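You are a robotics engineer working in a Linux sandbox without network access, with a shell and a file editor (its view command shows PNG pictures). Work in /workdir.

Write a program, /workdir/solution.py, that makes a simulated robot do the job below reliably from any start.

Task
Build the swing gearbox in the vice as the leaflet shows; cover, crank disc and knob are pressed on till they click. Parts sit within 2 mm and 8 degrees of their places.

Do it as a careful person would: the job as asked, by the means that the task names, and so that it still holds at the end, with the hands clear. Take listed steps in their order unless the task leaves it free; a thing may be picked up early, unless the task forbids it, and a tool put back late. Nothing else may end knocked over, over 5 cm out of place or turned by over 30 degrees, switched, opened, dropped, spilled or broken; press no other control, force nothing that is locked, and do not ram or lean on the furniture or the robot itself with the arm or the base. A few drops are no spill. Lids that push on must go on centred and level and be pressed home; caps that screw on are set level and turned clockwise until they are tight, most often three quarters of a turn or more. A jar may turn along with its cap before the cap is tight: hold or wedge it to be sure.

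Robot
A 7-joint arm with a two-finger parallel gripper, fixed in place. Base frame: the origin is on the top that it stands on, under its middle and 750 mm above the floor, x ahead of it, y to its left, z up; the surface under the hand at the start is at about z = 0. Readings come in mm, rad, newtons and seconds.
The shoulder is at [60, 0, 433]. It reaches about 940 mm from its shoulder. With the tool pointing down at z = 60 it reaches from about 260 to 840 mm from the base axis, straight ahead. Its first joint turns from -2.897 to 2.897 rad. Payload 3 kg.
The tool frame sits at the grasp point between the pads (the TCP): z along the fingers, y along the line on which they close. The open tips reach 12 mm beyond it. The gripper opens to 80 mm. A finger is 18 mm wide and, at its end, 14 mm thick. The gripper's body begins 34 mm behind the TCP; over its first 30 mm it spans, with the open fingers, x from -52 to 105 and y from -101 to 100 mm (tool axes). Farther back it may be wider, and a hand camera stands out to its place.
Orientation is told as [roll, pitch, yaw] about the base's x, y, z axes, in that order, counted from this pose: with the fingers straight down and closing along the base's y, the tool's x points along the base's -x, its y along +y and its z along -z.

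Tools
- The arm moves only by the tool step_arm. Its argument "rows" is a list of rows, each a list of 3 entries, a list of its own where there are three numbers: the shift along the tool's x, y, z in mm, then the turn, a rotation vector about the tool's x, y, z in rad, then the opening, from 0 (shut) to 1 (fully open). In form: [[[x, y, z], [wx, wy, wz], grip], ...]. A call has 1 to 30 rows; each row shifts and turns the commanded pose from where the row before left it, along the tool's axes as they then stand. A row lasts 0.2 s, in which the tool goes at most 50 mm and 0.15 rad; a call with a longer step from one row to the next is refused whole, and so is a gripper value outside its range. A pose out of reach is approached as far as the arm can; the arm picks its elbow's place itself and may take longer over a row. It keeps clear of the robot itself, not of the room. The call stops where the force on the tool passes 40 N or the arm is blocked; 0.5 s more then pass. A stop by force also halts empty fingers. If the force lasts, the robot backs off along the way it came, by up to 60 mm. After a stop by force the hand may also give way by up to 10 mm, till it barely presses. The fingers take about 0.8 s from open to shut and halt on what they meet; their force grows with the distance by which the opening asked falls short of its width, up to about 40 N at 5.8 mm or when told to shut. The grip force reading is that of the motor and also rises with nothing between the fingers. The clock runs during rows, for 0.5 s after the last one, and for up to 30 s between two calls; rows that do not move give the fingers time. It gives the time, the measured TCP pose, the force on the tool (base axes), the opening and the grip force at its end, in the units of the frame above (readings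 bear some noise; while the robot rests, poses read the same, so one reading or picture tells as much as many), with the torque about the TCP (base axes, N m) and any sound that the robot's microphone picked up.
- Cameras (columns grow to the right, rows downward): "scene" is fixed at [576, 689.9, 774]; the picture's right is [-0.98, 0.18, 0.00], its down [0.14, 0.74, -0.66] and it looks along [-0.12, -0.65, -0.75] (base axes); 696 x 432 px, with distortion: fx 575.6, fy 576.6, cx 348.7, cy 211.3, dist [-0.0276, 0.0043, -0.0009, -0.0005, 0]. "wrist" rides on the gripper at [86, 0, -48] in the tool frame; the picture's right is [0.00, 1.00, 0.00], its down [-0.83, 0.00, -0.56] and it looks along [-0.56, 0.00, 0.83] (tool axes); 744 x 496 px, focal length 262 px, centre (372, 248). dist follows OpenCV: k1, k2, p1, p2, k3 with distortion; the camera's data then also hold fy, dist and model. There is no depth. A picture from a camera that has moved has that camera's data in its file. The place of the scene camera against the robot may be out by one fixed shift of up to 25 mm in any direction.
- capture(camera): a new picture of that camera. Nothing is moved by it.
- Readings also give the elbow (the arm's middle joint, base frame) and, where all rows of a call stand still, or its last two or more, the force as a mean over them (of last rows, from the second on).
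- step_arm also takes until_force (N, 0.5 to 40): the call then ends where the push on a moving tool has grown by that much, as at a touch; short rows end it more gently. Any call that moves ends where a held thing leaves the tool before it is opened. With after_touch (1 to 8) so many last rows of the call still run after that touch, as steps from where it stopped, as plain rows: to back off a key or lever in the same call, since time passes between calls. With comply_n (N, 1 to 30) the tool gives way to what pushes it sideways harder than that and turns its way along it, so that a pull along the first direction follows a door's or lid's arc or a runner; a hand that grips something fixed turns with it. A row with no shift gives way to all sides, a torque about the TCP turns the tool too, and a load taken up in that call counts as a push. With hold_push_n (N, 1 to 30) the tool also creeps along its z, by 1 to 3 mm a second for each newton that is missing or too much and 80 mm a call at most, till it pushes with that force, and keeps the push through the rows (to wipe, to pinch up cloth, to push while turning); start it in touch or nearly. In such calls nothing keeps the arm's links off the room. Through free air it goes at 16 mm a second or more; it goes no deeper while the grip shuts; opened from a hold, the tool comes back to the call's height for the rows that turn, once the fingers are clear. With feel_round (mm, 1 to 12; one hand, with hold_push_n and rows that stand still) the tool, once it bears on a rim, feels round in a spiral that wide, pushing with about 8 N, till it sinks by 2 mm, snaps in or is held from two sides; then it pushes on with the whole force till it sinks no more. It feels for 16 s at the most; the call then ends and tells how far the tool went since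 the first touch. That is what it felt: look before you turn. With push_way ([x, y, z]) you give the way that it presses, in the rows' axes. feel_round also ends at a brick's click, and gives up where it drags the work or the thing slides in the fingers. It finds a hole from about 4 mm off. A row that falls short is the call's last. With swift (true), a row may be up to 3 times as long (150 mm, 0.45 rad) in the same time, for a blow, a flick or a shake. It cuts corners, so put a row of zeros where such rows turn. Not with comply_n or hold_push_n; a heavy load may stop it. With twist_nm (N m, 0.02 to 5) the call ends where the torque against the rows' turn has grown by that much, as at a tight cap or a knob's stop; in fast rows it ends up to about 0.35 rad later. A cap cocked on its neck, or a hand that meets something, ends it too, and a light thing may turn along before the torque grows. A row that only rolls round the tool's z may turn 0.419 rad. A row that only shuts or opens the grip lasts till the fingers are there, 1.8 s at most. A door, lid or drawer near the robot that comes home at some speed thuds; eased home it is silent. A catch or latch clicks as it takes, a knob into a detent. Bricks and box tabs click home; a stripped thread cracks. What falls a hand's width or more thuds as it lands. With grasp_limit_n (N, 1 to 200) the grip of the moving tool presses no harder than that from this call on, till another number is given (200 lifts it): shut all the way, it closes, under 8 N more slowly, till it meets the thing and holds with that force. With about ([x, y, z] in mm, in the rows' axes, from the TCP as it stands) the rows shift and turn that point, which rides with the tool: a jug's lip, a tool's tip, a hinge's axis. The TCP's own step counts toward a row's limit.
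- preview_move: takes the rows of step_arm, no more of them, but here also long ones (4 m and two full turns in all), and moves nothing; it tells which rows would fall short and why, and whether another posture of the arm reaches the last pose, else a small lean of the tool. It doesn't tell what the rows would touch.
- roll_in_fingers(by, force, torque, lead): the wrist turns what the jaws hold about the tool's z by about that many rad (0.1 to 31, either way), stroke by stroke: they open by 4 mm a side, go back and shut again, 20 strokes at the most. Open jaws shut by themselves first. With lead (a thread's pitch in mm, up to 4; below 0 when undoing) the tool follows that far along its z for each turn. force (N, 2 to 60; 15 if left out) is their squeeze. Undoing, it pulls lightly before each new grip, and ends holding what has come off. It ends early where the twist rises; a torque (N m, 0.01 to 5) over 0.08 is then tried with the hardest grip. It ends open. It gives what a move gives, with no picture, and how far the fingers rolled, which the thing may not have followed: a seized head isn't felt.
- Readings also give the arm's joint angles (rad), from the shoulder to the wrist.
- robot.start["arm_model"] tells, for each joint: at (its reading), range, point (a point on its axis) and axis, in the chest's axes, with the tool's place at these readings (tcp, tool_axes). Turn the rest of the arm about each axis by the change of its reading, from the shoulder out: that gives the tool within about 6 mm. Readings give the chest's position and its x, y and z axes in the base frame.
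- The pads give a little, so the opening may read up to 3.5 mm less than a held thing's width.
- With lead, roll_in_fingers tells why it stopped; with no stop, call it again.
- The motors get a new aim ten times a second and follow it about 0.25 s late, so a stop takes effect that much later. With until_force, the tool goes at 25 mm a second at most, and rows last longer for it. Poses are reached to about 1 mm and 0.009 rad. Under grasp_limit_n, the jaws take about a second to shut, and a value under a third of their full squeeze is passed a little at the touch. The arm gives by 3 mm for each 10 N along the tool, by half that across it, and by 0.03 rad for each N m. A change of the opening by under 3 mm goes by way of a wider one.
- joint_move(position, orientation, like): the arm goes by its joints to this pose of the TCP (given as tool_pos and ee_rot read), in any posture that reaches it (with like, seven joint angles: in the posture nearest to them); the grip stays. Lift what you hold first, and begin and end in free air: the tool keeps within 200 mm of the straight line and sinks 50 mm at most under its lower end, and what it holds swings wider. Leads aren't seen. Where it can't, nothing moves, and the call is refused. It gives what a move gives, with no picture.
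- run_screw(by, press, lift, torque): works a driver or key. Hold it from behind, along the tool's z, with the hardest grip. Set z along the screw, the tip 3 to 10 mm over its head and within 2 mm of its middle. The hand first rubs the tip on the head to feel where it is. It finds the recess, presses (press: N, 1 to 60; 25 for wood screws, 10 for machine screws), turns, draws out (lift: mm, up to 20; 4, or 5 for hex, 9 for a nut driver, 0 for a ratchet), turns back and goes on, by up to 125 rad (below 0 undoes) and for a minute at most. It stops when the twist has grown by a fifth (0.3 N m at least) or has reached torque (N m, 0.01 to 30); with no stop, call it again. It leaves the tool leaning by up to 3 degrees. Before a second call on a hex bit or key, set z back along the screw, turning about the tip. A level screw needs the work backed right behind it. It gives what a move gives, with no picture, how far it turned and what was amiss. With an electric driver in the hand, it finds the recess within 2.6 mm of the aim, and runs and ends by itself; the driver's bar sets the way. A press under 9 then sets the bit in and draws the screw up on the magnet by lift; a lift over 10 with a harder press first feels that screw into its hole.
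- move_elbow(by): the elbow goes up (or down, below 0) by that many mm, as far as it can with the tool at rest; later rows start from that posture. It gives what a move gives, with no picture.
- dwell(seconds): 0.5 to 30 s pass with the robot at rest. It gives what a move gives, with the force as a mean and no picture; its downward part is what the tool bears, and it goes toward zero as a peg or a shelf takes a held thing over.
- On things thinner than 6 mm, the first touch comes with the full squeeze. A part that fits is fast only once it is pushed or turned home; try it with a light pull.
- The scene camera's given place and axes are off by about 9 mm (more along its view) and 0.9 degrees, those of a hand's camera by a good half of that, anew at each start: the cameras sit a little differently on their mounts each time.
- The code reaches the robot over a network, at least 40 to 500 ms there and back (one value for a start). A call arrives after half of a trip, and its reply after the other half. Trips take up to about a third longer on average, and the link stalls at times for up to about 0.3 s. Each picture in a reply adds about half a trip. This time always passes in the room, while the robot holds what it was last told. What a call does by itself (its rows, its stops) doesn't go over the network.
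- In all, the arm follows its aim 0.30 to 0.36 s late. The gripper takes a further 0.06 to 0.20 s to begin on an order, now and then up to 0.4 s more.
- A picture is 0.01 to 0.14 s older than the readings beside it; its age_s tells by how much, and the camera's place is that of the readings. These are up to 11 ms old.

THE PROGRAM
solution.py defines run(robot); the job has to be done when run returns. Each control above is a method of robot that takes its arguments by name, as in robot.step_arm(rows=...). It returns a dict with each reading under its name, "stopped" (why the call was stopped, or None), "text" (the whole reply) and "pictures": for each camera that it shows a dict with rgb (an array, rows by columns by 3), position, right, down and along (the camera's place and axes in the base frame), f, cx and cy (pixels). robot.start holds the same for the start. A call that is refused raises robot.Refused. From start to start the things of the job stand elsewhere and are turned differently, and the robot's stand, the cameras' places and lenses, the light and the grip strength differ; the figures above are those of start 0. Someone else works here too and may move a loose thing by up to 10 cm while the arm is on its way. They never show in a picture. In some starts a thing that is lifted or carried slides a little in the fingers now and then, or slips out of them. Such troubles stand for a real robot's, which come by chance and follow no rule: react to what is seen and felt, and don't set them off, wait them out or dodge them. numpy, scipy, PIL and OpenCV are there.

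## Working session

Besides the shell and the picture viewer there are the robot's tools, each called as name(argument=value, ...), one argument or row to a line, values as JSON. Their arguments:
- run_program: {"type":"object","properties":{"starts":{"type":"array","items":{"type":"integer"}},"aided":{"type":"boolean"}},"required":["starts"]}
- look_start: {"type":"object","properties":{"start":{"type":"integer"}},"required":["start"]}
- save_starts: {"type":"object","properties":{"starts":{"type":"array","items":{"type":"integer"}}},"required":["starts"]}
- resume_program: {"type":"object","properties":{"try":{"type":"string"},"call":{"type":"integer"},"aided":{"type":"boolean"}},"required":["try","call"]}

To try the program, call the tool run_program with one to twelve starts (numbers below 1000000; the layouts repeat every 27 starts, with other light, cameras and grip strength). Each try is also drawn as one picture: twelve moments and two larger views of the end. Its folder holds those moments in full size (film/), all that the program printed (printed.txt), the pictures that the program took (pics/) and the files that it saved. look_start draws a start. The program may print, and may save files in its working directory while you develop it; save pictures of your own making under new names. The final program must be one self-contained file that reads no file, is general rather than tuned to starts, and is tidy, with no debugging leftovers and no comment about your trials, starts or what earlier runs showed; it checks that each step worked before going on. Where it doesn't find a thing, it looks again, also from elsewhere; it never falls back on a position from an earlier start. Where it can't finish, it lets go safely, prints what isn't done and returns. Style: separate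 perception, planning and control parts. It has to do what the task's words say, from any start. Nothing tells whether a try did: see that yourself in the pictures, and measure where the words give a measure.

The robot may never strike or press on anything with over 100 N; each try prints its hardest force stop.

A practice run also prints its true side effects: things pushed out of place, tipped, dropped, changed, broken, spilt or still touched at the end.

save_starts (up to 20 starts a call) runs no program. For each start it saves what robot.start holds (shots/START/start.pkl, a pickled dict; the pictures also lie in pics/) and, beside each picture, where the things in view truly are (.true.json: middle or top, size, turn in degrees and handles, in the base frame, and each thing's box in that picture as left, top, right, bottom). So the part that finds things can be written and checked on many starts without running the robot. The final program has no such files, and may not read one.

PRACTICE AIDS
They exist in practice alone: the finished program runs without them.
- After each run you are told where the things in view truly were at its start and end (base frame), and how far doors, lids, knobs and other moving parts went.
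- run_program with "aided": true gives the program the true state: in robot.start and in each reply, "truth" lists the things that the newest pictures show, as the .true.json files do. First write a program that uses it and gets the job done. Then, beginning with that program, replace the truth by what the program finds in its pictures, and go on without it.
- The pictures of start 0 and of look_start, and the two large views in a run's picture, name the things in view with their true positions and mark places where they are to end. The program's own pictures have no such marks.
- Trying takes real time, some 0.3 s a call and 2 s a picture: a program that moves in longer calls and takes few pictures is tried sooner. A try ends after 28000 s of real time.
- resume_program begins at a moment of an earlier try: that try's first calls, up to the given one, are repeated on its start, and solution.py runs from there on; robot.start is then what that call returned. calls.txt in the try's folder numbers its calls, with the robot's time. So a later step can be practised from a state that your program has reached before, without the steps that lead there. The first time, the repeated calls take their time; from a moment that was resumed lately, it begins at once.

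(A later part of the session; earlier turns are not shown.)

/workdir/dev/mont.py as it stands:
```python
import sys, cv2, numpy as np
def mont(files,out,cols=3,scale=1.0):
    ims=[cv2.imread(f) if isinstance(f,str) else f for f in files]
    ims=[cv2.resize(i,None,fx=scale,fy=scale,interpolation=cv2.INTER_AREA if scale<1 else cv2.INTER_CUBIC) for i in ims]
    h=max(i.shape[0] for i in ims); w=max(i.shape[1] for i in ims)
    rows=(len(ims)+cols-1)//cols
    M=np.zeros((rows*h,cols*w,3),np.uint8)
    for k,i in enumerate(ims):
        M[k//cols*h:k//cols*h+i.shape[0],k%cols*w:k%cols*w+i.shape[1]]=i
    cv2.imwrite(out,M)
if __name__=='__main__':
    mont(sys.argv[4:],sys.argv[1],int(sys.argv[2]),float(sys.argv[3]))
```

```bash
cd /workdir; cat src/20_views.py src/25_parts.py src/27_workplace.py
```

```text
# ======================================================================================
# Perception
# ======================================================================================

@dataclass(frozen=True, eq=False)
class View:
    """A picture, as the logarithm of its colours, with the poses of its camera and the tool."""
    image: np.ndarray
    camera: np.ndarray
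    focal: float
    centre: tuple
    tool: np.ndarray
    opening: float

    @classmethod
    def of(cls, picture, tool, opening):
        camera = shift(*picture['position'])
        axes = np.column_stack([picture[axis] for axis in ('right', 'down', 'along')])
        camera[:3, :3] = Rotation.from_matrix(axes).as_matrix()
        image = np.log(np.asarray(picture['rgb'], np.float32) + 10)
        centre = (picture['cx'] - 0.5, picture['cy'] - 0.5)
        return cls(image, camera, picture['f'], centre, tool, opening)

    def corrected(self, mount, cast):
        return replace(self, camera=self.camera @ mount, image=self.image - np.float32(cast))

    @property
    def eye(self):
        return self.camera[:3, 3]

    @cached_property
    def tones(self):
        """Redness, blueness and brightness of each pixel."""
        red, green, blue = cv2.split(cv2.GaussianBlur(self.image, (0, 0), 0.6))
        return cv2.merge([red - green, blue - green, green])

    @cached_property
    def clear(self):
        """Tells for each pixel whether it is off the picture's border and off the hand."""
        mask = np.pad(np.ones(np.subtract(self.image.shape[:2], 4), np.uint8), 2)
        for stack in hand_sections(self.opening)[:3]:
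            for piece in zip(stack, stack[1:]):
                corners = np.vstack(piece)
                fill_hull(mask, self.project(carry(self.tool, corners)), 0)
        return cv2.erode(mask, np.ones((7, 7), np.uint8))

    def project(self, points):
        """The pixels of these points; NaN for those behind the camera."""
        local = (points - self.eye) @ self.camera[:3, :3]
        depth = np.where(local[..., 2:] > 5, local[..., 2:], np.nan)
        return self.focal * local[..., :2] / depth + self.centre

    def rays(self, pixels):
        local = np.column_stack([(pixels - self.centre) / self.focal, np.ones(len(pixels))])
        return local / norm(local, axis=1, keepdims=True) @ self.camera[:3, :3].T


def sample(image, pixels, method=cv2.INTER_NEAREST):
    """The image's values at a grid of pixels; zero outside it."""
    grid = np.nan_to_num(pixels, nan=-9).clip(-9, 9999).astype(np.float32)
    return cv2.remap(image, grid, None, method)


def fill_hull(image, pixels, value):
    pixels = pixels[~np.isnan(pixels[:, 0])]
    if len(pixels):
        cv2.fillConvexPoly(image, cv2.convexHull(np.int32(16 * pixels)), value, shift=4)


# ---- The large things, from a map of the table ---------------------------------------

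class TableMap:
    """The views laid flat on a grid in the xy plane of a frame, where no known body hides it."""
    CELL = 4

    def __init__(self, views, frame, reach, bodies=()):
        self.frame = frame
        self.grid = np.mgrid[-reach[0]:reach[0]:self.CELL, -reach[1]:reach[1]:self.CELL, :1].T[0]
        self.points = carry(frame, self.grid)
        tones, self.seen = [], []
        for view in views:
            pixels = view.project(self.points)
            open_to_view = in_sight(self.points.reshape(-1, 3), view.eye, bodies)
            tones.append(sample(view.tones, pixels))
            self.seen.append(sample(view.clear, pixels) * open_to_view.reshape(pixels.shape[:2]))
        self.redness, self.blueness, _ = np.moveaxis(tones, -1, 0)

    def share(self, votes):
        """For each cell, the share of the views that see it and vote for it."""
        return np.float32(np.sum(votes * self.seen, 0) / np.maximum(np.sum(self.seen, 0), 1))

    def best_match(self, layer, stencil, yaws):
        """The score and the pose at which a stencil of (xs, ys, weight) rectangles fits best."""
        def match(yaw):
            middle = 260 // self.CELL
            window = np.zeros((2 * middle + 1,) * 2, np.float32)
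            for xs, ys, weight in stencil:
                corners = carry(turn(z=yaw), list(itertools.product(xs, ys, [0])))
                fill_hull(window, corners[:, :2] / self.CELL + middle, weight)
            scores = cv2.filter2D(layer, -1, window / np.sum(window > 0))
            _, score, _, (column, row) = cv2.minMaxLoc(scores)
            return score, yaw, row, column

        _, rough, _, _ = max(map(match, yaws))
        score, yaw, row, column = max(map(match, range(rough - 4, rough + 5)))
        return score, self.frame @ shift(*self.grid[row, column]) @ turn(z=yaw)


def find_tray(views):
    """The rough pose of the tray, from its green floor amid the wood; None if it isn't seen."""
    table = TableMap(views, shift(500, 0, TRAY_FLOOR), (500, 700))
    green = table.share((table.redness < -0.08) & (table.blueness < 0.02))
    stencil = [(*np.outer(TRAY_INSIDE, (-1, 1)), 1)]
    score, pose = table.best_match(green - table.share(table.redness > 0.07), stencil, range(0, 180, 6))

    def likeness(pose):
        """The wheel lies at one end of the tray, and the robot stands before it."""
        at_wheel = norm(table.points - carry(pose, WHEEL.rack), axis=-1) < 55
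        return min(table.share(table.redness > 0.5)[at_wheel].sum() / 6, 2) + (inv(pose)[1, 3] < 0)

    if score < 0.3:
        return None
    return max((pose @ shift(z=-TRAY_FLOOR) @ turn(z=flip) for flip in (0, 180)), key=likeness)


def find_obstacles(views, tray):
    """The room, the robot's stand, the leaflet, and other large things on the table."""
    def other_than_wood(table):
        return table.share(table.redness - table.blueness < 0.25)

    known = [Body(ROOM, tray.pose), Body(STAND, np.eye(4))]
    table = TableMap(views, tray.pose @ shift(y=225), (480, 105))
    stencil = [((-210, 210), (4, 16), 1), ((-210, 210), (-16, 0), -1)]
    score, foot = table.best_match(other_than_wood(table), stencil, range(-16, 17, 4))
    if score < 0.5:
        raise Setback('the leaflet is not seen')
    known.append(Body(LEAFLET, foot @ turn(x=LEAFLET_SLOPE)))

    table = TableMap(views, tray.pose, (560, 300), [tray, *known])
    heaps = cv2.morphologyEx(np.uint8(other_than_wood(table) > 0.9), cv2.MORPH_OPEN, np.ones((8, 8)))
    count, labels = cv2.connectedComponents(heaps)
    for label in range(1, count):
        cells = table.grid[labels == label]
        xs, ys, _ = zip(cells.min(0) - 15, cells.max(0) + 15)
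        known.append(Body(Shape([box(xs, ys, (0, HEAP_HEIGHT), None, 30)]), tray.pose))
    return known


# ---- Exact poses, from edges ---------------------------------------------------------

def outline(shape, eye):
    """Points on the edges that a shape shows to an eye in its frame, and the edges' directions."""
    edges = [(mark.rims[0], np.cross((0, 0, 1), mark.rims[2])) for mark in shape.marks]
    for solid in shape.outlined:
        bottom, top, normals = solid.rims
        along = np.cross((0, 0, 1), normals)
        side_shows = np.sum(np.cross(along, top - bottom) * (eye - top), axis=1) > 0
        for rim, face_shows in ((top, eye[2] > top[0, 2]), (bottom, eye[2] < bottom[0, 2])):
            edges.append((rim[side_shows != face_shows], along[side_shows != face_shows]))
        for i in np.flatnonzero(side_shows != np.roll(side_shows, 1)):
            line = np.linspace(bottom[i], top[i], int(solid.half[2] * 1.3) + 2)[1:-1]
            edges.append((line, np.tile((0, 0, 1.0), (len(line), 1))))
    return [np.vstack(column) for column in zip(*edges)]


@dataclass
class Edges:
    """Points of a body's outline, where a view shows them, and how many were looked for."""
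    points: np.ndarray
    pixels: np.ndarray
    normals: np.ndarray
    sought: int

    def misses(self, view, pose):
        return np.sum((view.project(carry(pose, self.points)) - self.pixels) * self.normals, 1)


def match_edges(view, body, scene, reach):
    """Looks across a body's outline, `reach` pixels to each side, for the sharpest change."""
    points, directions = outline(body.shape, carry(inv(body.pose), view.eye))
    placed = carry(body.pose, points)
    pixels = view.project(placed)
    along = view.project(carry(body.pose, points + 0.1 * directions)) - pixels
    shown = (sample(view.clear, pixels[None])[0] > 0) & in_sight(placed, view.eye, [body, *scene])
    points, pixels, along = points[shown], pixels[shown], along[shown]
    if not shown.any():
        return Edges(points, pixels, along, 0)
    along /= norm(along, axis=1, keepdims=True) + 1e-9
    normals = along[:, ::-1] * (1, -1)
    offsets = np.arange(-reach - 1, reach + 1.01, 0.25)
    across = pixels[:, None] + offsets[:, None] * normals[:, None]
    profiles = np.mean([np.exp(sample(view.image, across + side * along[:, None], cv2.INTER_CUBIC))
                        for side in (-1, 0, 1)], axis=0)
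    level = np.median(profiles, axis=(1, 2))[:, None]
    change = norm(profiles[:, 4:] - profiles[:, :-4], axis=2) / level
    before, here, after = change[:, :-2], change[:, 1:-1], change[:, 2:]
    offsets = offsets[3:-3]
    strength = here * (here > before) * (here >= after) * np.exp(-0.5 * (offsets / reach) ** 2)
    strength *= sample(view.clear, across[:, 3:-3])
    summits = offsets + 0.125 * (before - after) / np.minimum(before - 2 * here + after, -1e-6)
    pixels = pixels + summits[np.arange(len(pixels)), strength.argmax(1)][:, None] * normals
    found = strength.max(1) > 0.09
    return Edges(points[found], pixels[found], normals[found], len(points))


def fit_edges(views, bodies, scene, slack, reaches, mount_slack=0.0, axes=np.eye(4)):
    """Moves the bodies, and perhaps the camera on its mount, until their outlines match.

    A slack tells how far each of the three shifts and turns (in `axes`) may plausibly go.
    Gives the moved bodies, the share of each one's outline that is seen, and the mount's pose.
    """
    slacks = np.array([*[slack] * len(bodies), np.broadcast_to(mount_slack, 6)], float)
    frames = [shift(*(body.middle - axes[:3, 3])) @ axes for body in bodies]
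    pairs = list(itertools.product(range(len(bodies)), range(len(views))))

    def state(amounts):
        motions = slacks.copy()
        motions[slacks > 0] *= amounts
        mount = nudged(np.eye(4), np.eye(4), motions[-1])
        return ([body.at(nudged(body.pose, *how)) for body, *how in zip(bodies, frames, motions)],
                [replace(view, camera=view.camera @ mount) if slacks[-1].any() else view
                 for view in views], mount)

    def misses(amounts, edges):
        moved, seen, _ = state(amounts)
        return [each.misses(seen[v], moved[b].pose) for (b, v), each in zip(pairs, edges)]

    amounts = np.zeros(np.count_nonzero(slacks))
    for reach in reaches:
        moved, seen, _ = state(amounts)
        edges = [match_edges(seen[v], moved[b], [*scene, *moved], reach) for b, v in pairs]
        amounts = least_squares(lambda x: np.concatenate([*misses(x, edges), 0.3 * x]), amounts,
                                loss='cauchy', f_scale=reach / 4, x_scale='jac', max_nfev=12).x
    close = np.reshape([np.sum(abs(miss) < 0.8) for miss in misses(amounts, edges)],
                       (len(bodies), -1))
    sought = np.reshape([each.sought for each in edges], close.shape)
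    moved, _, mount = state(amounts)
    return moved, close.sum(1) / np.maximum(sought.sum(1), 10), mount


def calibrate(views, tray_pose):
    """The tray, the vice, and how the wrist camera sits on its mount."""
    mount_slack = (4, 4, 4, 0.6, 0.6, 0.6)
    fixtures = Body(Shape(TRAY.solids + VICE.solids, TRAY.marks + VICE.marks, 0), tray_pose)
    [fixtures], _, rough = fit_edges(views, [fixtures], [], (8, 8, 0, 0, 0, 2),
                                     (16, 10, 6, 4, 3), mount_slack)
    views = [view.corrected(rough, 0) for view in views]
    bodies = [Body(TRAY, fixtures.pose), Body(VICE, fixtures.pose),
              Body(COVER.shape, fixtures.pose @ shift(*COVER.rack))]
    (tray, vice, _), shares, fine = fit_edges(views, bodies, [], (8, 8, 0.5, 0, 0, 2),
                                              (2, 2, 1.5), mount_slack)
    if min(shares[:2]) < 0.7:
        raise Setback('the edges of the tray and the vice are not seen clearly')
    return tray, vice, rough @ fine


# ---- The parts, from colours ---------------------------------------------------------

PLAUSIBLE = -2.7    # the least credit for a part that is seen where it is expected


def colour_cast(views, tray):
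    """What the light and the camera add to the logarithm of red, green and blue."""
    floor = carry(tray.pose, np.mgrid[-200:201:10, -80:81:10, 8:9].T[0])
    tones = np.vstack([sample(view.tones, view.project(floor))[
        sample(view.clear, view.project(floor)) > 0] for view in views])
    redness, blueness, brightness = np.median(tones, axis=0) - FLOOR_TONES
    return np.array([redness, 0, blueness]) + brightness


class Contrast:
    """A view set against the known scene: how well each pixel suits a material instead."""

    def __init__(self, view, scene):
        self.view = view
        height, width = view.clear.shape
        rays = view.rays(np.mgrid[0.5:width:2, 0.5:height:2].T.reshape(-1, 2))
        self.depth, expected = (
            cv2.resize(layer.reshape(height // 2, -1), (width, height), None, 0, 0, cv2.INTER_NEAREST)
            for layer in render(scene, view.eye, rays))
        size, low = np.float32([0.03, 0.03, 0.15]), np.float32([-0.7, -1.1, 2])
        bins = np.int32((view.tones - low) / size).clip(0, (63, 63, 31))
        bins = np.ravel_multi_index((expected, *cv2.split(bins)), (len(PALETTE), 64, 64, 32))
        usual = np.bincount(bins[view.clear > 0], minlength=len(PALETTE) * 64 * 64 * 32)
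        usual = np.float32(usual).reshape(-1, 64, 64, 32)
        for counts in usual[1:]:
            if counts.any():
                counts[:] = gaussian_filter(counts, 0.7) / counts.sum() / size.prod()
        self.usual = usual.ravel()[bins]
        self.valid = view.clear * (expected > 0)

    def gain(self, colour, pixels):
        """The logarithm of the odds that these pixels show a material and not the scene."""
        if colour not in MATERIALS:
            return np.zeros(pixels.shape[:-1])
        shaded, lit = np.float32(MATERIALS[colour])
        tones, span = sample(self.view.tones, pixels), lit[2] - shaded[2]
        look = shaded + np.clip((tones[..., 2:] - shaded[2]) / span, 0, 1) * (lit - shaded)
        error, variance = (tones - look[..., :3]) ** 2, look[..., 3] ** 2
        misfit = (error[..., 0] + error[..., 1]) / variance + error[..., 2] / 0.2 ** 2
        density = np.exp(-misfit / 2) / (2 * np.pi * variance * (span + 0.5))
        return np.log((density + 1) / (sample(self.usual, pixels) + 1)) * sample(self.valid, pixels)


def likely_spots(part, contrasts, frame, reach, count):
    """The points within `reach` of a frame's origin at which a part most likely has its middle."""
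    cell, shape = 3, part.shape
    grid = carry(frame, np.mgrid[-reach[0]:reach[0]:cell, -reach[1]:reach[1]:cell, 4:80:8].T)
    scores = np.zeros(grid.shape[:-1])
    for contrast in contrasts:
        height, width = contrast.depth.shape
        gains = np.float32(contrast.gain(part.colour, np.mgrid[:width, :height].T))
        for score, layer in zip(scores, grid):
            pixels = contrast.view.project(layer)
            in_front = norm(layer - contrast.view.eye, axis=-1) < sample(contrast.depth, pixels)
            score += gaussian_filter(sample(gains, pixels) * in_front, shape.high[1] / cell / 2)
    spots = []
    for _ in range(count):
        spots.append(grid.reshape(-1, 3)[scores.argmax()])
        scores[norm(grid - spots[-1], axis=-1) < 15 + shape.radius] = -np.inf
    return spots


class Evidence:
    """What the views show round a point, ready to score poses of a shape there."""

    def __init__(self, shape, contrasts, centre, slack=8.0):
        self.shape, self.bundles = shape, []
        reach, spacing = shape.radius + slack, np.sqrt(shape.radius * shape.high[1]) / 8
        disc = np.mgrid[-reach:reach:spacing, -reach:reach:spacing].T.reshape(-1, 2)
        disc = disc[norm(disc, axis=1) <= reach]
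        for contrast in contrasts:
            eye = contrast.view.eye
            points = centre + disc @ np.linalg.svd([centre - eye])[2][1:]
            pixels = contrast.view.project(points[None])
            if sample(contrast.valid, pixels).any():
                gains = np.vstack([contrast.gain(colour, pixels) for colour in PALETTE])
                rays = (points - eye) / norm(points - eye, axis=1, keepdims=True)
                self.bundles.append((eye, rays, sample(contrast.depth, pixels) + 1, gains))

    def gains(self, poses):
        """For each pose, what each line of sight gains if the shape is there."""
        gains = [np.zeros((len(poses), 1))]
        for eye, rays, limit, table in self.bundles:
            depth, colour = self.shape.render(*rays_in(poses, eye, rays))
            gains.append(table[colour, np.arange(len(rays))] * (depth < limit))
        return np.hstack(gains)

    def scores(self, poses):
        """About 1 for the true pose, less for others and for any that sinks into the table."""
        sunk = -np.min(poses[:, 2, :3] @ self.shape.points.T + poses[:, 2, 3:], axis=1)
        return self.gains(poses).sum(1) / (250 * len(self.bundles) + 1) - 0.03 * (sunk - 1).clip(0)

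    def climb(self, pose, steps=(4, 2)):
        """The score and the pose at the end of a walk uphill, in steps of these sizes."""
        middle = shift(*self.shape.middle)
        for step in steps:
            sizes = np.diag([step] * 3 + [np.degrees(1.5 * step / self.shape.radius)] * 3)
            moves = np.array([nudged(np.eye(4), middle, m) for m in ([0] * 6, *sizes, *-sizes)])
            for _ in range(8):
                scores = self.scores(pose @ moves)
                pose = pose @ moves[scores.argmax()]
                if not scores.argmax():
                    break
        return scores.max(), pose


def credit(body, contrasts, share):
    """Above zero if the colours, and this share of its outline, speak for a body being there."""
    gains = Evidence(body.shape, contrasts, body.middle, 0).gains(body.pose[None])
    return gains.sum() / (np.count_nonzero(gains) + 5) + 6 * (share - 0.55)


def refined(part, pose, contrasts, scene, shifts=(2, 2, 2), tilt=0):
    """The credit and the exact pose of a part that is about so much shift and tilt from a pose."""
    slack = (*shifts, tilt, tilt, 10 * part.keyed)
    [body], [share], _ = fit_edges([contrast.view for contrast in contrasts],
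                                   [Body(part.shape, pose)], scene, slack, (4, 3, 2, 1.5), axes=pose)
    return credit(body, contrasts, share), body.pose


def is_still_there(body, view, scene):
    """Tells whether one view shows a body where it should be, as far as one view can."""
    across = np.eye(4)
    across[:3, :3] = Rotation.align_vectors([body.middle - view.eye], [(0, 0, 1)])[0].as_matrix()
    [found], [share], _ = fit_edges([view], [body], scene, (2, 2, 0, 0, 0, 0), (4, 3, 2), axes=across)
    note('pregrasp', credit(found, [Contrast(view, scene)], share), norm(found.middle - body.middle))
    return (norm(found.middle - body.middle) < 2
            and credit(found, [Contrast(view, scene)], share) > PLAUSIBLE)


def sag_of(body, view, scene):
    """How far a held body hangs under the pose that it should have."""
    fits = [fit_edges([view], [body.at(shift(z=-drop) @ body.pose)], scene, (0, 0, 2, 0, 0, 0), (3, 2, 1.5))
            for drop in range(0, 14, 2)]
    contrasts = [Contrast(view, scene)]
    found = [(credit(each, contrasts, share), (body.pose - each.pose)[2, 3]) for [each], [share], _ in fits]
    note('sags', np.round(found, 1).tolist())
    return max(found, key=lambda entry: entry[0] + 0.5 * (abs(entry[1]) < 1.5))[1]


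def stood_up(part, pose, scene):
    """The pose made level and set on what is under it; None if it is far from that."""
    eye = pose[:3, 3] + (0, 0, 400)
    rim = part.shape.solids[0].rims[0]
    rays = carry(pose, np.vstack([rim, 0.8 * rim, 0.6 * rim, 0.4 * rim])) - eye
    gaps = pose[2, 3] - (eye[2] + rays[:, 2] * render(scene, eye, rays)[0])
    gap = gaps[abs(gaps).argmin()]
    if tilt_of(pose) > 5 or abs(gap) > 2.5:
        return None
    return shift(*pose[:3, 3]) @ shift(z=-gap) @ turn(z=yaw_of(pose))


def find_part(part, views, scene, frame, reach, spots=1):
    """The pose of a part within `reach` of a frame's origin; None if the views don't show it."""
    def alike(first, second):
        turned = abs(first - second)[:3, 0 if part.keyed else 2:3].max()
        return turned < 0.4 and abs(first - second).max() < 6

    contrasts = [Contrast(view, scene) for view in views]
    spins = range(0, 360, 60 if part.keyed else 360)
    turns = [turn(y=tilt) @ turn(z=spin) for tilt in (0, 180) for spin in spins]
    turns += [turn(z=way) @ turn(y=tilt) @ turn(z=spin) for way in range(0, 360, 60)
              for tilt in (45, 90, 135) for spin in spins[::3]]
    guesses = []
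    for centre in likely_spots(part, contrasts, frame, reach, spots):
        evidence = Evidence(part.shape, contrasts, centre)
        guesses += [evidence.climb(shift(*centre) @ t @ shift(*-part.shape.middle)) for t in turns]
    shortlist = []
    for score, pose in sorted(guesses, key=lambda guess: -guess[0]):
        if len(shortlist) < 6 and not any(alike(pose, other) for *_, other in shortlist):
            shortlist.append((score, *refined(part, pose, contrasts, scene, tilt=8)))
    _, belief, pose = max(shortlist, key=lambda entry: 4 * entry[0] + entry[1])
    if belief < 0:
        return None
    if part.reversible and tilt_of(pose) > 90:
        pose = pose @ shift(z=part.shape.high[2]) @ turn(x=180)
    level = stood_up(part, pose, scene)
    return pose if level is None else refined(part, level, contrasts, scene, (2, 2, 0))[1]


# ---- What is known -------------------------------------------------------------------

class Workplace:
    """The fixed things, the camera's calibration, and the parts' poses where they are known."""

    def __init__(self, views):
        rough = find_tray(views)
        if rough is None:
            raise Setback('the tray is not seen')
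        self.tray, self.vice, self.mount = calibrate(views, rough)
        self.cast = colour_cast([view.corrected(self.mount, 0) for view in views], self.tray)
        self.obstacles = find_obstacles([self.corrected(view) for view in views], self.tray)
        self.poses = {}             # where the parts that are not fitted were last
        self.doubtful = set()       # those of them that need a closer look
        self.fitted = []

    def corrected(self, view):
        return view.corrected(self.mount, self.cast)

    def scene(self, *without):
        poses = {**self.poses, **{part: self.seat(part) for part in self.fitted}}
        parts = [Body(part.shape, pose) for part, pose in poses.items() if part not in without]
        return [*parts, self.vice, self.tray, *self.obstacles]

    def seat(self, part):
        return self.vice.pose @ shift(*part.seat)

    def rack(self, part):
        return self.tray.pose @ shift(*part.rack)

    def sees_vice(self, view, hiders):
        """Tells whether a view is blue where the vice's base and jaws should be."""
        pixels = np.mgrid[:view.clear.shape[1]:6, :view.clear.shape[0]:6].T
        _, colours = render([*hiders, *self.scene()], view.eye, view.rays(pixels.reshape(-1, 2)))
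        expected = (colours == PALETTE.index('blue')) & (sample(view.clear, pixels).ravel() > 0)
        blue = sample(view.tones, pixels)[..., 1].ravel() > VICE_BLUENESS
        note('blue', np.sum(blue & expected) / (expected.sum() + 1), expected.sum())
        return np.sum(blue & expected) >= 0.5 * expected.sum() - 10

    def find_vice(self, views):
        """Looks for the vice all over the tray."""
        table = TableMap(views, self.tray.pose @ shift(z=30), (260, 160))
        stencil = [((-60, 60), (-36, 36), 1), ((-36, 36), (-25, 25), 0)]
        score, pose = table.best_match(table.share(table.blueness > VICE_BLUENESS), stencil, range(-42, 43, 6))
        note('find vice', score)
        if score < 0.3:
            raise Setback('the vice is not seen')
        [self.vice], _, _ = fit_edges(views, [self.vice.at(pose @ shift(z=self.vice.pose[2, 3] - pose[2, 3]))],
                                      [], (8, 8, 0, 0, 0, 4), (8, 5, 3))
        self.follow_vice(views)

    def follow_vice(self, views, hiders=()):
        """Follows small shifts of the vice, which stands loose on the tray."""
        scene = [body for body in (*hiders, *self.scene()) if body is not self.vice]
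        fits = []
        for offset in itertools.product((0, -3, 3), repeat=2):
            start = self.vice.at(self.vice.pose @ shift(*offset))
            [found], [share], _ = fit_edges(views, [start], scene, (3, 3, 0, 0, 0, 2), (3, 2, 1.5))
            fits.append((share + 0.08 * (offset == (0, 0)), found))
        share, found = max(fits, key=lambda fit: fit[0])
        moved = norm(found.points - self.vice.points, axis=1).mean()
        note('vice', share, (inv(self.vice.pose) @ found.pose)[:3, 3], moved)
        if share > 0.7 and moved > (1.5 if COVER in self.fitted else 1.0) / np.sqrt(len(views)):
            self.vice = found

    def sees_seated(self, part, views):
        scene, seat = self.scene(part), self.seat(part)
        belief, pose = refined(part, seat, [Contrast(view, scene) for view in views], scene)
        error = inv(seat) @ pose
        note('inspect', belief, error[:3, 3], yaw_of(error))
        return belief > PLAUSIBLE and abs(error[:3, 3]).max() < 2 and abs(yaw_of(error)) < 6

    def take_stock(self, parts, views):
        """Looks for these parts on their pegs, and for the rest of them all over the table."""
        for part in parts:
            self.poses.pop(part, None)
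            self.doubtful.add(part)
        scene = self.scene()
        contrasts = [Contrast(view, scene) for view in views]
        for part in parts:
            belief, pose = refined(part, self.rack(part), contrasts, scene, (2, 2, 0))
            if belief > 0:
                self.poses[part] = pose
                self.doubtful.discard(part)
        for part in sorted(set(parts) - set(self.poses), key=lambda part: -part.shape.radius):
            pose = find_part(part, views, self.scene(), self.tray.pose, (360, 290), spots=3)
            if pose is not None:
                self.poses[part] = pose
```

```bash
cd /workdir; cat src/30_motion.py src/35_grasps.py; cat dev/spy.py dev/resume.py dev/ed.py
```

```text
# ======================================================================================
# Planning
# ======================================================================================

class Kinematics:
    """The arm's joints, from the model that the robot gives at the start."""

    def __init__(self, start):
        model = start['arm_model']
        chest = shift(*start['chest position'])
        chest[:3, :3] = np.transpose(start['chest axes'])
        self.home = np.array(model['at'])
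        self.low, self.high = np.transpose(model['range'])
        self.points = carry(chest, model['point'])
        self.axes = np.array(model['axis']) @ chest[:3, :3].T
        self.axes /= norm(self.axes, axis=1, keepdims=True)
        self.tool = chest @ shift(*model['tcp'])
        tool_axes = chest[:3, :3] @ np.transpose(model['tool_axes'])
        self.tool[:3, :3] = Rotation.from_matrix(tool_axes).as_matrix()

    def forward(self, joints):
        """The tool's pose, a point on each joint's axis, and those axes."""
        links = np.tile(np.eye(4), (7, 1, 1))
        links[:, :3, :3] = Rotation.from_rotvec(self.axes * (joints - self.home)[:, None]).as_matrix()
        links[:, :3, 3] = self.points - np.einsum('nij,nj->ni', links[:, :3, :3], self.points)
        links = np.array(list(itertools.accumulate(links, np.matmul)))
        points = np.einsum('nij,nj->ni', links[:, :3, :3], self.points) + links[:, :3, 3]
        return links[-1] @ self.tool, points, np.einsum('nij,nj->ni', links[:, :3, :3], self.axes)

    def solve(self, pose, joints, may_swivel=False):
        """The joints near these that reach the pose; or None."""
        joints, ease = np.array(joints, float), np.array([1, 1, may_swivel, 1, 1, 1, 1])
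        for _ in range(30):
            tool, points, axes = self.forward(joints)
            error = np.r_[(pose - tool)[:3, 3] / 1000, tool[:3, :3] @ rotation_between(tool, pose)]
            if abs(error).max() < 1e-4:
                return joints
            jacobian = np.hstack([np.cross(axes, tool[:3, 3] - points) / 1000, axes]).T * ease
            step = ease * (np.linalg.solve(jacobian @ jacobian.T + 1e-5 * np.eye(6), error) @ jacobian)
            joints += step * min(1, 0.5 / abs(step).max())
        return None

    def reach(self, pose, swivel):
        """The joints for a pose with the elbow up and swung aside by `swivel`; or None."""
        bearing = np.arctan2(pose[1, 3], pose[0, 3])
        roll = bearing - np.radians(yaw_of(pose))
        joints = self.solve(pose, [bearing - swivel, 0.5, swivel, 2.1, 0, 0.7, roll])
        if joints is not None:
            middle = (self.low[6] + self.high[6]) / 2
            joints[6] = middle + np.radians(wrapped(np.degrees(joints[6] - middle)))
        return joints

    def spare(self, joints):
        """How far the joint that is nearest to its limit is from it."""
        return min((joints - self.low).min(), (self.high - joints).min())

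    def balls(self, joints):
        """Centres and radii of balls that enclose the elbow, the forearm and the wrist."""
        _, p, a = self.forward(joints)
        balls = [(p[2], 62), (p[3] + 55 * a[3], 72), (p[3] - 55 * a[3], 72), (p[4], 64),
                 (p[6] - 150 * a[6], 58), (p[6] - 75 * a[6], 56)]
        balls += [(p[4] - back * a[4], 62) for back in (180, 240, 300)]
        balls += [(p[4] - back * a[4] + 72 * a[5], 57) for back in (0, 60, 120, 180)]
        return [np.array(column) for column in zip(*balls)]


def skin(stack, spacing):
    """Points all over a stack of four-cornered cross-sections."""
    def between(a, b):
        return np.linspace(a, b, int(np.ceil(norm(b - a, axis=-1).max() / spacing)) + 1)
    face = between(between(*stack[0][:2]), between(*stack[0][:1:-1])).reshape(-1, 3)
    rings = np.vstack([between(a, b)[1:] for a, b in zip(stack, stack[1:])])
    return np.vstack([face] + [between(ring[i - 1], ring[i])[1:] for ring in rings for i in range(4)])


FINGER_SKIN = skin(hand_sections(0)[0], 2.5)
HAND_SKIN = np.vstack([skin(stack, 7) for stack in hand_sections(0)[2:]])
AMPLE = 12.0        # more room than this is never asked for
HUB = (0, -70, 0)   # over this point of the tray the hand is free to turn
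EASY = 0.8          # the greatest strain on the arm where there is a choice
CRUISE = 135.0      # a height of the tool at which it clears the gearbox


def hand_room(tool, opening, scene):
    """The room between the hand and the scene; the hand's body is granted 4 mm extra."""
    finger = FINGER_SKIN + (0, opening / 2, 0)
    points = carry(tool, np.vstack([HAND_SKIN, finger, finger * (1, -1, 1)]))
    distances = distance_to(scene, points, AMPLE + 4)
    distances[:len(HAND_SKIN)] -= 4
    return distances.min()


class Router:
    """Finds postures and ways for the arm that keep it off the scene."""

    def __init__(self, kinematics, tray):
        self.kinematics = kinematics
        self.hub = carry(tray.pose, HUB)

    def arm_room(self, joints, scene):
        centres, radii = self.kinematics.balls(joints)
        return (distance_to(scene, centres, 150) - radii).min()

    def posture(self, tools, scene):
        """The least strain with which the arm passes through some poses, and its first joints."""
        least, best = np.inf, None
        for swivel in (0, 0.3, -0.3, 0.6, -0.6, 0.9, -0.9, 1.2, -1.2):
            if abs(swivel) >= least:
                break
            postures = [self.kinematics.reach(tool, swivel) for tool in tools]
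            if any(joints is None for joints in postures) or np.ptp(postures, axis=0).max() > 1:
                continue
            room = min(self.arm_room(joints, scene) for joints in postures)
            spare = min(map(self.kinematics.spare, postures))
            strain = abs(swivel) + max(0, 50 - room) / 20 + 5 * max(0, 0.25 - spare)
            if room > AMPLE and spare > 0.04 and strain < least:
                least, best = strain, postures[0]
        return least, best

    def strain(self, tools, scene):
        return self.posture(tools, scene)[0]

    def route(self, joints, goals, opening, load, scene):
        """The stops (pose, joints) on a free way to the first of some poses that follow closely.

        `load` holds points of the held part, in the tool's frame.
        """
        def room(posture):
            tool = self.kinematics.forward(posture)[0]
            carried = distance_to(scene, carry(tool, load), AMPLE).min(initial=AMPLE)
            return min(hand_room(tool, opening, scene), self.arm_room(posture, scene), carried)

        def fit_for_stop(posture):
            return posture is not None and self.kinematics.spare(posture) > 0 and room(posture) > 9

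        def free(first, last):
            needed = 0.8 * min(room(first), room(last)) - 0.3
            postures = np.linspace(first, last, int(abs(last - first).max() / 0.04) + 3)
            return all(room(posture) > min(needed, needed / 0.8) for posture in postures[1:-1])

        def over(place, height, roll):
            """The stop with the fingers straight down at a place and the last joint at `roll`."""
            bearing = np.degrees(np.arctan2(place[1], place[0]))
            pose = shift(*place[:2], height) @ tool_turn(bearing)
            _, posture = self.posture([pose], scene)
            if posture is None:
                return pose, None
            return pose @ turn(z=np.degrees(roll - posture[6])), np.r_[posture[:6], roll]

        def lifted(pose, posture, height):
            higher = shift(z=height - pose[2, 3]) @ pose
            return [(higher, self.kinematics.solve(higher, posture, True))] if height > pose[2, 3] + 3 else []

        def ways():
            yield []
            for height in (CRUISE - 40, CRUISE, CRUISE + 35, CRUISE + 80):
                up, down = lifted(start, joints, height), lifted(goal, last, height)
                yield up + down
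                halfway = (start + goal)[:2, 3] / 2
                yield up + [over(halfway, height, (joints[6] + last[6]) / 2)] + down
                yield up + [over(self.hub, height, posture[6]) for posture in (joints, last)] + down

        start, goal = self.kinematics.forward(joints)[0], goals[0]
        _, last = self.posture(goals, scene)
        for way in ways() if last is not None else ():
            postures = [joints, *(posture for _, posture in way), last]
            if all(map(fit_for_stop, postures[1:-1])) and all(map(free, postures, postures[1:])):
                return [*way, (goal, last)]
        raise Setback('there is no free way for the arm')


CAMERA = shift(86, 0, -49) @ turn(y=-34.2) @ turn(z=90)     # the wrist camera in the tool's frame


def cautious_scene(tray):
    """What may be in the way while only the tray has been seen."""
    leaflets = [Body(LEAFLET, tray.pose @ shift(x, 172) @ turn(x=LEAFLET_SLOPE)) for x in (-120, 120)]
    return [tray, Body(VICE, tray.pose), Body(ROOM, tray.pose), Body(STAND, np.eye(4)), *leaflets]


def survey_poses(router, tray, scene, spread=0.0):
    """Poses that show the whole workplace, turned in enough ways to calibrate the camera."""
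    wishes = ((0, -60, 270, 270, -20), (40, 110, 240, 270, -10), (150, -30, 230, 165, -22),
              (-20, -90, 190, 90, 4), (-150, -30, 230, 15, -22))
    poses = []
    for x, y, z, yaw, pitch in wishes:
        eye = tray.pose @ shift(x * (1 + spread), y * (1 + spread), z)
        options = (eye @ turn(z=swing) @ tool_turn(yaw, pitch) @ shift(*-CAMERA[:3, 3])
                   for swing in (0, 15, -15, 30, -30, 50, -50))
        poses += itertools.islice((pose for pose in options
                                   if hand_room(pose, FULL_OPENING, scene) >= AMPLE
                                   and router.strain([pose], scene) < EASY), 1)
    return sorted(poses, key=lambda pose: router.posture([pose], scene)[1][6])


def viewing_pose(router, target, tool, eyes, scene, hiders):
    """A pose not far from `tool` that shows a point from another side than these eyes did."""
    def direction(eye):
        return (eye - target) / norm(eye - target)

    def cost(pose):
        ray = direction(carry(pose, CAMERA[:3, 3]))
        novelty = min([0.75] + [norm(ray - direction(eye)) for eye in eyes])
        way = norm((pose - tool)[:3, 3]) / 300 + norm(rotation_between(tool, pose)) / 2
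        return way + pose[2, 3] / 40 - 8 * novelty

    around = target + cylinder(7, (0, 0), None).rims[0]
    options = [shift(*target[:2], height) @ tool_turn(yaw_of(tool) + swing) @ shift(*offset)
               for height in (100, 125, 160) for swing in range(0, 360, 30)
               for offset in ((15, 0), (-70, 95), (-70, -95), (-50, 45), (-50, -45), (-45, 0))]
    for pose in sorted(options, key=cost):
        if (in_sight(around, carry(pose, CAMERA[:3, 3]), hiders).mean() > 0.6
                and hand_room(pose, FULL_OPENING, scene) >= AMPLE
                and router.strain([pose], scene) < EASY):
            return pose
    raise Setback('the camera cannot be brought near enough')


# ---- Grasps --------------------------------------------------------------------------

APPROACH = 35.0     # the last stretch to a part is straight
LEAST_ROOM = 0.6
PAD_MIDDLE = 3.5


@dataclass(frozen=True, eq=False)
class Grasp:
    """The poses of the tool and of the part as it is taken, and the fingers' openings."""
    tool: np.ndarray
    part_pose: np.ndarray
    width: float
    opening: float
    for_fitting: bool


def way_in(tool):
    """The poses before a grasp, at it, and after it."""
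    return [tool @ shift(z=-APPROACH), tool, shift(z=APPROACH) @ tool]


def best_opening(tool, width, scene):
    """The room on the way in and out with the best opening, and that opening."""
    way = [tool, tool @ shift(z=-12), shift(z=15) @ tool, *way_in(tool)[::2]]
    best = (-np.inf, 0.0)
    for gap in (2.5, 4, 6):
        room = AMPLE
        for pose in way:
            room = min(room, hand_room(pose, width + 2 * gap, scene))
            if room < LEAST_ROOM:
                return best
        best = max(best, (min(room, gap) + 0.1 * (room + gap), width + 2 * gap))
    return best


def fitting_pose(part, vice, height, offset=(0, 0)):
    """The pose of a held part over its seat. One that leans comes down from that side."""
    aside = part.lean / 20 * max(0, height - part.entries[0] - 2)
    x, y = np.add(part.seat[:2], offset)
    return vice.pose @ shift(x - aside, y, height) @ turn(y=-part.lean)


def fitting_grasp(part, pose, vice, router, scene):
    """A grasp from straight above in which an upright part can be fitted; or None."""
    def hold(spin, rise=0.0):
        return shift(z=part.tips + rise + TIP) @ tool_turn(spin)

    if tilt_of(pose) > 1:
        return None
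    spins = range(0, 360, 180 if part.flat_sided else 10)
    ends = {spin: [fitting_pose(part, vice, height) @ hold(spin)
                   for height in (part.lowest, part.hover)] for spin in spins}
    rooms = {spin: hand_room(ends[spin][0], part.width - 1, scene) for spin in spins}
    ends = {spin: router.posture(ends[spin], scene) for spin in spins
            if rooms[spin] > min(4.5, max(rooms.values()) - 0.2)}
    for rise in (0.0, 1.3):
        options = []
        for spin in ends if part.keyed else spins:
            tool = pose @ hold(spin, rise)
            room, opening = best_opening(tool, part.width, scene)
            strain, joints = router.posture(way_in(tool), scene) if room > 0 else (np.inf, None)
            for end in [spin] if part.keyed else ends:
                end_strain, end_joints = ends[end]
                if strain + end_strain < np.inf:
                    merit = (room + 0.3 * min(rooms[end], 6) - 3 * (strain + end_strain)
                             - 0.2 * abs(joints[6] - end_joints[6]))
                    part_pose = pose @ turn(z=spin - end)
                    options.append((merit, Grasp(tool, part_pose, part.width, opening, True)))
        if options:
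            return max(options, key=lambda option: option[0])[1]
    return None


def pinch(part, hold):
    """The width of a part between the pads in a hold, and the length along which they touch."""
    heights = np.arange(0.25, part.shape.high[2], 0.5)
    x, _, z = carry(inv(hold), heights[:, None] * (0, 0, 1)).T
    inside = 9 - np.max([abs(x), abs(z - PAD_MIDDLE), 0.57 * (abs(x) + z - PAD_MIDDLE)], axis=0)
    widths = np.max([2 * (solid.centre[1] + solid.half[1]) * (abs(heights - solid.centre[2]) < solid.half[2])
                     for solid in part.shape.solids], axis=0)
    width = widths[inside > -2].max(initial=0)
    return width, 0.5 * np.sum((inside > 1.5) & (widths == width))


PITCHES = np.array([tool_turn(0, pitch) for pitch in range(-60, 47, 2)])
HAND_CORNERS = np.vstack(hand_sections(0)[2:]).reshape(-1, 3)
FINGER_CORNERS = hand_sections(0)[0].reshape(-1, 3)


def setting_down(part, held):
    """The cost and the tool's pose over the table that leave a held part most nearly upright."""
    ups = PITCHES[:, 2, :3]
    touching = np.max(-ups @ carry(held, part.shape.points).T, axis=1)
    heights = np.max([touching, np.max(-ups @ FINGER_CORNERS.T, axis=1) + 1,
                      np.max(-ups @ HAND_CORNERS.T, axis=1) + 9], axis=0)
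    rising = ups @ held[:3, 2]
    tilts = np.degrees(np.arccos(np.clip(abs(rising) if part.reversible else rising, -1, 1)))
    costs = tilts + 2 * (heights - touching) ** 2 + 2 * (heights - touching)
    return costs.min(), shift(z=heights[costs.argmin()]) @ PITCHES[costs.argmin()]


def turning_grasp(part, pose, vice, router, scene, closing=None):
    """The grasp in which a part can be set down most nearly upright; or None.

    With `closing`, the fingers have to close along that direction.
    """
    if not part.flat_sided:
        axis, tilt = pose[:3, 2], tilt_of(pose)
        towards = np.degrees(np.arctan2(axis[1], axis[0]))
        spin = 0 if 5 < tilt < 175 else (yaw_of(vice.pose) - towards) * np.sign(axis[2])
        pose = shift(*pose[:3, 3]) @ turn(z=towards) @ turn(y=tilt) @ turn(z=spin)
    spins = [pose @ turn(z=spin) for spin in range(0, 360, 180 if part.flat_sided else 15)]
    if closing is not None:
        spins = [max(spins, key=lambda spin: spin[:3, 1] @ closing)]
    options = []
    for pitch in range(-180, 180, 4):
        turns = np.array(spins) @ tool_turn(0, pitch)
        frames = np.array(spins)[(turns[:, 2, 2] < -0.45) & (abs(turns[:, 2, 1]) < 0.45)]
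        places = itertools.product(np.arange(-6, part.shape.high[2] + 7, 2.5), (0, 2.5, 5, 7))
        for height, aside in places if len(frames) else ():
            hold = shift(-aside * np.sign(pitch), 0, height) @ tool_turn(0, pitch) @ shift(z=-PAD_MIDDLE)
            width, length = pinch(part, hold)
            tools = frames @ hold
            tools = tools[np.min(tools[:, 2, :3] @ HAND_CORNERS.T + tools[:, 2, 3:], axis=1) > 5]
            if len(tools) and length >= min(4, part.shape.high[2] / 3):
                cost = setting_down(part, inv(hold))[0] + 40 / length
                options += [(cost + 4 * tool[2, 2], tool, width) for tool in tools]
    best, least = None, np.inf
    for cost, tool, width in sorted(options, key=lambda option: option[0]):
        if cost > least - 2:
            break
        room, opening = best_opening(tool, width, [*scene, Body(part.shape, pose)])
        if room > 0 and cost + 8 / room < least and router.strain(way_in(tool), scene) < 1.3:
            best, least = Grasp(tool, pose, width, opening, False), cost + 8 / room
    return best


def free_spot(part, held, tray, router, scene):
    """The tool's pose that sets a held part down before the tray, with room to take it anew."""
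    _, down = setting_down(part, held)
    swings = [down, *(shift(z=15) @ tool_turn(0, pitch) for pitch in (-50, 30))]
    for y, x, yaw in itertools.product((-170, -220), (0, -70, 70, -140, 140), (270, 0, 180, 90, 315, 225)):
        spot_frame = tray.pose @ shift(x, y) @ turn(z=yaw)
        tools = [shift(z=AMPLE) @ spot_frame @ swing for swing in swings]
        if (all(norm((body.pose - spot_frame)[:2, 3]) > 65 for body in scene)
                and all(hand_room(tool, FULL_OPENING, scene) > AMPLE - 2 for tool in tools)
                and all(router.strain(way_in(tool), scene) < EASY for tool in tools)):
            return spot_frame @ down
    raise Setback('there is no free spot on the table')




# ---- development only
import pickle as _pk, time as _time, sys as _sys, traceback as _tb
np.set_printoptions(precision=2,suppress=True,linewidth=200)
_LOG=open('notes.txt','w')
def note(*a): print('#',*['%.2f'%x if isinstance(x,(float,np.floating)) else np.array(x) if isinstance(x,tuple) else x for x in a],file=_LOG,flush=True)
class Spy:
    def __init__(s,robot):
        s.r=robot; s.start=robot.start; s.Refused=robot.Refused; s.log=[]; s.last=robot.start; s.truth={}; s.n=0; s.note(robot.start); s.job=None
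    def note(s,o):
        for t in o.get('truth') or []: s.truth[t['name']]=dict(t,n=s.n)
    def state(s):
        j=s.job
        if j is None or j.place is None: return None
        pl=j.place
        return dict(tray=pl.tray.pose,vice=pl.vice.pose,mount=pl.mount,cast=pl.cast,leaflet=pl.obstacles[2].pose,poses={p.name:P.copy() for p,P in pl.poses.items()},part=j.part and j.part.name,held=None if j.held is None else j.held.copy(),fitted=[p.name for p in pl.fitted],doubtful=[p.name for p in pl.doubtful])
    def __getattr__(s,name):
        def call(**kw):
            f=_sys._getframe(1); st=[]; part=None
            while f:
                st.append(f.f_code.co_name)
                if part is None and isinstance(f.f_locals.get('part'),Part): part=f.f_locals['part'].name
                f=f.f_back
            st=[x for x in st[:st.index('build') if 'build' in st else 4][::-1] if x not in('_order','view','fit')]
            try: o=getattr(s.r,name)(**kw)
            except s.Refused as e: note('REFUSED',name,str(e)); raise
            s.n+=1; s.note(o); tag='/'.join(st)
            if name=='capture':
                pic=dict(o['pictures'][kw['camera']]); f=f'x{len(s.log):03d}.png'; cv2.imwrite(f,pic.pop('rgb')[...,::-1])
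                s.log.append(dict(pic,file=f,tag=tag,part=part,n=s.n,truth=dict(s.truth),state=s.state(),read={k:v for k,v in s.last.items() if k not in('pictures','truth','text','arm_model')}))
                print(s.n,tag,f,file=_LOG,flush=True)
            else:
                s.last=o; P=shift(*o['tool_pos']); P[:3,:3]=Rotation.from_euler('xyz',o['ee_rot']).as_matrix(); P=P@FINGERS_DOWN; ex=''
                if s.job and s.job.place:
                    P=inv(s.job.place.vice.pose)@P; r=s.job.router.arm_room(np.array(o['joint angles']),s.job.place.obstacles); ex=' ARM%.0f'%r if r<20 else ''
                extra=[l for l in o['text'].splitlines() if 'heard' in l]
                print(s.n,'%.0fs'%o['time_s'],tag,P[:3,3].round(1),'y%.0f'%yaw_of(P),'F',np.array(o['ft_force']).round(0),'w',o['grip_width'],'q3 %.1f'%o['joint angles'][2]+ex,(o['stopped'] or '')[:110],*extra,file=_LOG,flush=True)
            return o
        return call
_Job=Job; _run=run
def Job(robot):
    robot.job=_Job(robot); return robot.job
def run(robot):
    spy=Spy(robot); _pk.dump({k:v for k,v in robot.start.items() if k!='pictures'},open('start.pkl','wb'))
    try: _run(spy)
    except Exception: note(_tb.format_exc()); raise
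    finally: _pk.dump(spy.log,open('log.pkl','wb')); note('cpu',_time.process_time())


def resumed(robot,run_name):
    """A Job in the state that the last capture at or before this call logged."""
    NOW=robot.dwell(seconds=0.5)['time_s']-0.6
    C=[l.split() for l in open(f'/workdir/runs/{run_name}/calls.txt') if l[0].isdigit() and 'capture' in l]
    call=int(min(C[::-1],key=lambda c:abs(float(c[1])-NOW))[0]); note('resumed at',call)
    L=[l for l in _pk.load(open(f'/workdir/runs/{run_name}/log.pkl','rb')) if l['n']<=call]; s=L[-1]['state']
    n=int(run_name.split('start')[1].split('_')[0]); by={p.name:p for p in PARTS}
    try: st=_pk.load(open(f'/workdir/runs/{run_name}/start.pkl','rb'))
    except OSError: st=_pk.load(open(f'/workdir/shots/{n}/start.pkl','rb'))
    spy=Spy(robot); spy.start=st; job=Job(spy)
    job.arm.readings=spy.dwell(seconds=0.5); job.arm.aim=job.arm.tool
    job.arm.grip=0.0 if s['part'] else job.arm.opening/80
    pl=job.place=Workplace.__new__(Workplace)
    pl.tray,pl.vice,pl.mount,pl.cast=Body(TRAY,s['tray']),Body(VICE,s['vice']),s['mount'],s['cast']
    pl.obstacles=[Body(ROOM,s['tray']),Body(STAND,np.eye(4)),Body(LEAFLET,s['leaflet'])]
    pl.poses={by[k]:v for k,v in s['poses'].items()}; pl.doubtful=set(by[k] for k in s.get('doubtful',()))
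    job.router=Router(job.kinematics,pl.tray); job.part=s['part'] and by[s['part']]; job.held=s['held']; pl.fitted=[by[k] for k in s['fitted']]
    return job,spy
def run(robot):
    job,spy=resumed(robot,FROM)
    try: experiment(job,spy)
    except Exception: note(_tb.format_exc()); raise
    finally: _pk.dump(spy.log,open('log.pkl','wb'))
def sub(p,*pairs):
    p='/workdir/'+p; s=open(p).read()
    for a,b in pairs:
        assert s.count(a)==1,(p,a,s.count(a))
        s=s.replace(a,b)
    open(p,'w').write(s)
def cut(p,a,b,new):
    p='/workdir/'+p; s=open(p).read(); i=s.index(a); j=s.index(b,i+1) if b else len(s)
    open(p,'w').write(s[:i]+new+s[j:])
```

```bash
cd /workdir; cat dev/lib.py dev/t_slip.py; ls runs/027_start0 | head -8; ls runs/027_start0 | tail -3
```

```text
import sys,pickle,json,glob,time,os; sys.path.insert(0,'/workdir/dev')
src=''.join(open(f).read() for f in sorted(glob.glob('/workdir/src/*.py')))
open(f'/tmp/sol_{os.getpid()}.py','w').write(src); exec(compile(src,f'/tmp/sol_{os.getpid()}.py','exec'))
from mont import mont
np.set_printoptions(precision=2,suppress=True,linewidth=200)
def shot(n): return pickle.load(open(f'/workdir/shots/{n}/start.pkl','rb'))
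def things(n): return {t['name']:t for c in('scene','wrist') for t in json.load(open(f'/workdir/shots/{n%27}/pics/000_{c}.true.json'))['things']}
def truth_tray(n):
    t=things(n)['gearbox cover']; A=turn(z=t['yaw']); p=np.round(A[:3,:3].T@t['centre']/5)*5-[145,40,0]; return A@shift(p[0],p[1],0)
def toolof(r):
    pose=shift(*r['tool_pos']); pose[:3,:3]=Rotation.from_euler('xyz',r['ee_rot']).as_matrix(); return pose@FINGERS_DOWN
def getlog(d): 
    d=d if d.startswith('/') else '/workdir/runs/'+d
    L=pickle.load(open(d+'/log.pkl','rb'))
    for l in L: l['dir']=d
    return L
def viewof(l): return View.of(dict(l,rgb=cv2.imread(l['dir']+'/'+l['file'])[...,::-1]),toolof(l['read']),l['read']['grip_width'])
def perr(T,P):
    E=inv(T)@P; return np.r_[E[:3,3],np.degrees(np.arctan2(E[1,0],E[0,0]))]
def draw(view,bodies,centre=None,half=None,size=400,scene=(),gamma=.7,text='',reach=None):
    im=(255*((np.exp(view.image)-10).clip(0,255)/255)**gamma).astype(np.uint8)[...,::-1]
    if centre is None: s=size/744; o=np.zeros(2); dims=(size,int(496*s))
    else:
        h=half*262/((centre-view.eye)@view.camera[:3,2]); s=size/2/h; o=np.nan_to_num(view.project(np.array(centre)))-h; dims=(size,size)
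    im=cv2.warpAffine(im,np.float32([[s,0,-o[0]*s],[0,s,-o[1]*s]]),dims,flags=cv2.INTER_CUBIC)
    for b in bodies:
        P=carry(b.pose,outline(b.shape,carry(inv(b.pose),view.eye))[0]); P=P[in_sight(P,view.eye,[b,*scene])]
        for u in view.project(P):
            if np.isfinite(u).all(): cv2.circle(im,tuple(((u-o)*s*4).astype(int).tolist()),4,(0,0,255),-1,cv2.LINE_AA,2)
        if reach:
            for u in match_edges(view,b,scene,reach).pixels: cv2.circle(im,tuple(((u-o)*s*4).astype(int).tolist()),4,(255,255,0),-1,cv2.LINE_AA,2)
    cv2.putText(im,text,(3,14),0,.5,(0,255,255),1); return im
DS=['016_start1','016_start2','016_start9']+['017_start%d'%n for n in (4,5,8,10,11,13,14,19,20,21,22,25)]
BY={p.name:p for p in PARTS}
def dataset(d):
    L=getlog(d); tp,vp,m=pickle.load(open(L[0]['dir']+'/cal.pkl','rb')); tray=Body(TRAY,tp)
    cast=colour_cast([viewof(l).corrected(m,0) for l in L if l['tag']=='survey'],tray)
    for l in L: l['v']=viewof(l).corrected(m,cast)
    scene=[Body(VICE,vp),tray]+find_obstacles([l['v'] for l in L if l['tag']=='survey'],tray)
    rack={p:Body(p.shape,tp@shift(*p.rack)) for p in (WASHER,SHAFT,WHEEL,SPRING,COVER)}
    return L,scene,rack,cast
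def boxc(b): return carry(b.pose,(b.shape.low+b.shape.high)/2)

def closeviews(L,p):
    S=[l for l in L if l['tag']==p.name]; t=S[-1]['truth'][p.name]
    S2=[l for l in S if norm(np.subtract(l['truth'][p.name]['centre'],t['centre']))<2]
    if len(S2)<2: S2=[l for l in S if l not in S2 or 0] if False else [l for l in S if norm(np.subtract(l['truth'][p.name]['centre'],t['centre']))>=2]
    return [l['v'] for l in S2],S2[-1]['truth'][p.name]
def note(*a): pass
def place_of(s):
    pl=Workplace.__new__(Workplace)
    pl.tray,pl.vice,pl.mount,pl.cast=Body(TRAY,s['tray']),Body(VICE,s['vice']),s['mount'],s['cast']
    pl.obstacles=[Body(ROOM,s['tray']),Body(STAND,np.eye(4)),Body(LEAFLET,s['leaflet'])]
    pl.poses={BY[k]:v for k,v in s['poses'].items()}; pl.doubtful=set(BY[k] for k in s.get('doubtful',())); pl.fitted=[BY[k] for k in s['fitted']]
    return pl
from lib import *
for d in sys.argv[1:]:
    L=getlog(d); print(d); last=None
    for i,l in enumerate(L):
        s=l['state']
        if not s or not s['part']: continue
        p=BY[s['part']]; T=toolof(l['read']); b=Body(p.shape,T@s['held']); t=l['truth'].get(p.name)
        if not t or t['n']!=l['n']: continue
        e=(t['centre']-boxc(b))@T[:3,:3]; dt=t.get('tilt',0)-tilt_of(b.pose)
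        if norm(e-(0,0,-0.6))>1.3 or abs(dt)>2.5: print(' ',i,p.name,l['tag'],e.round(1),t.get('tilt'),'%.0f'%tilt_of(b.pose),l['read']['grip_width'],l['read']['grip_force'])
calls.txt
film
film.png
log.pkl
notes.txt
pics
printed.txt
solution.py
x071.png
x072.png
x073.png
```

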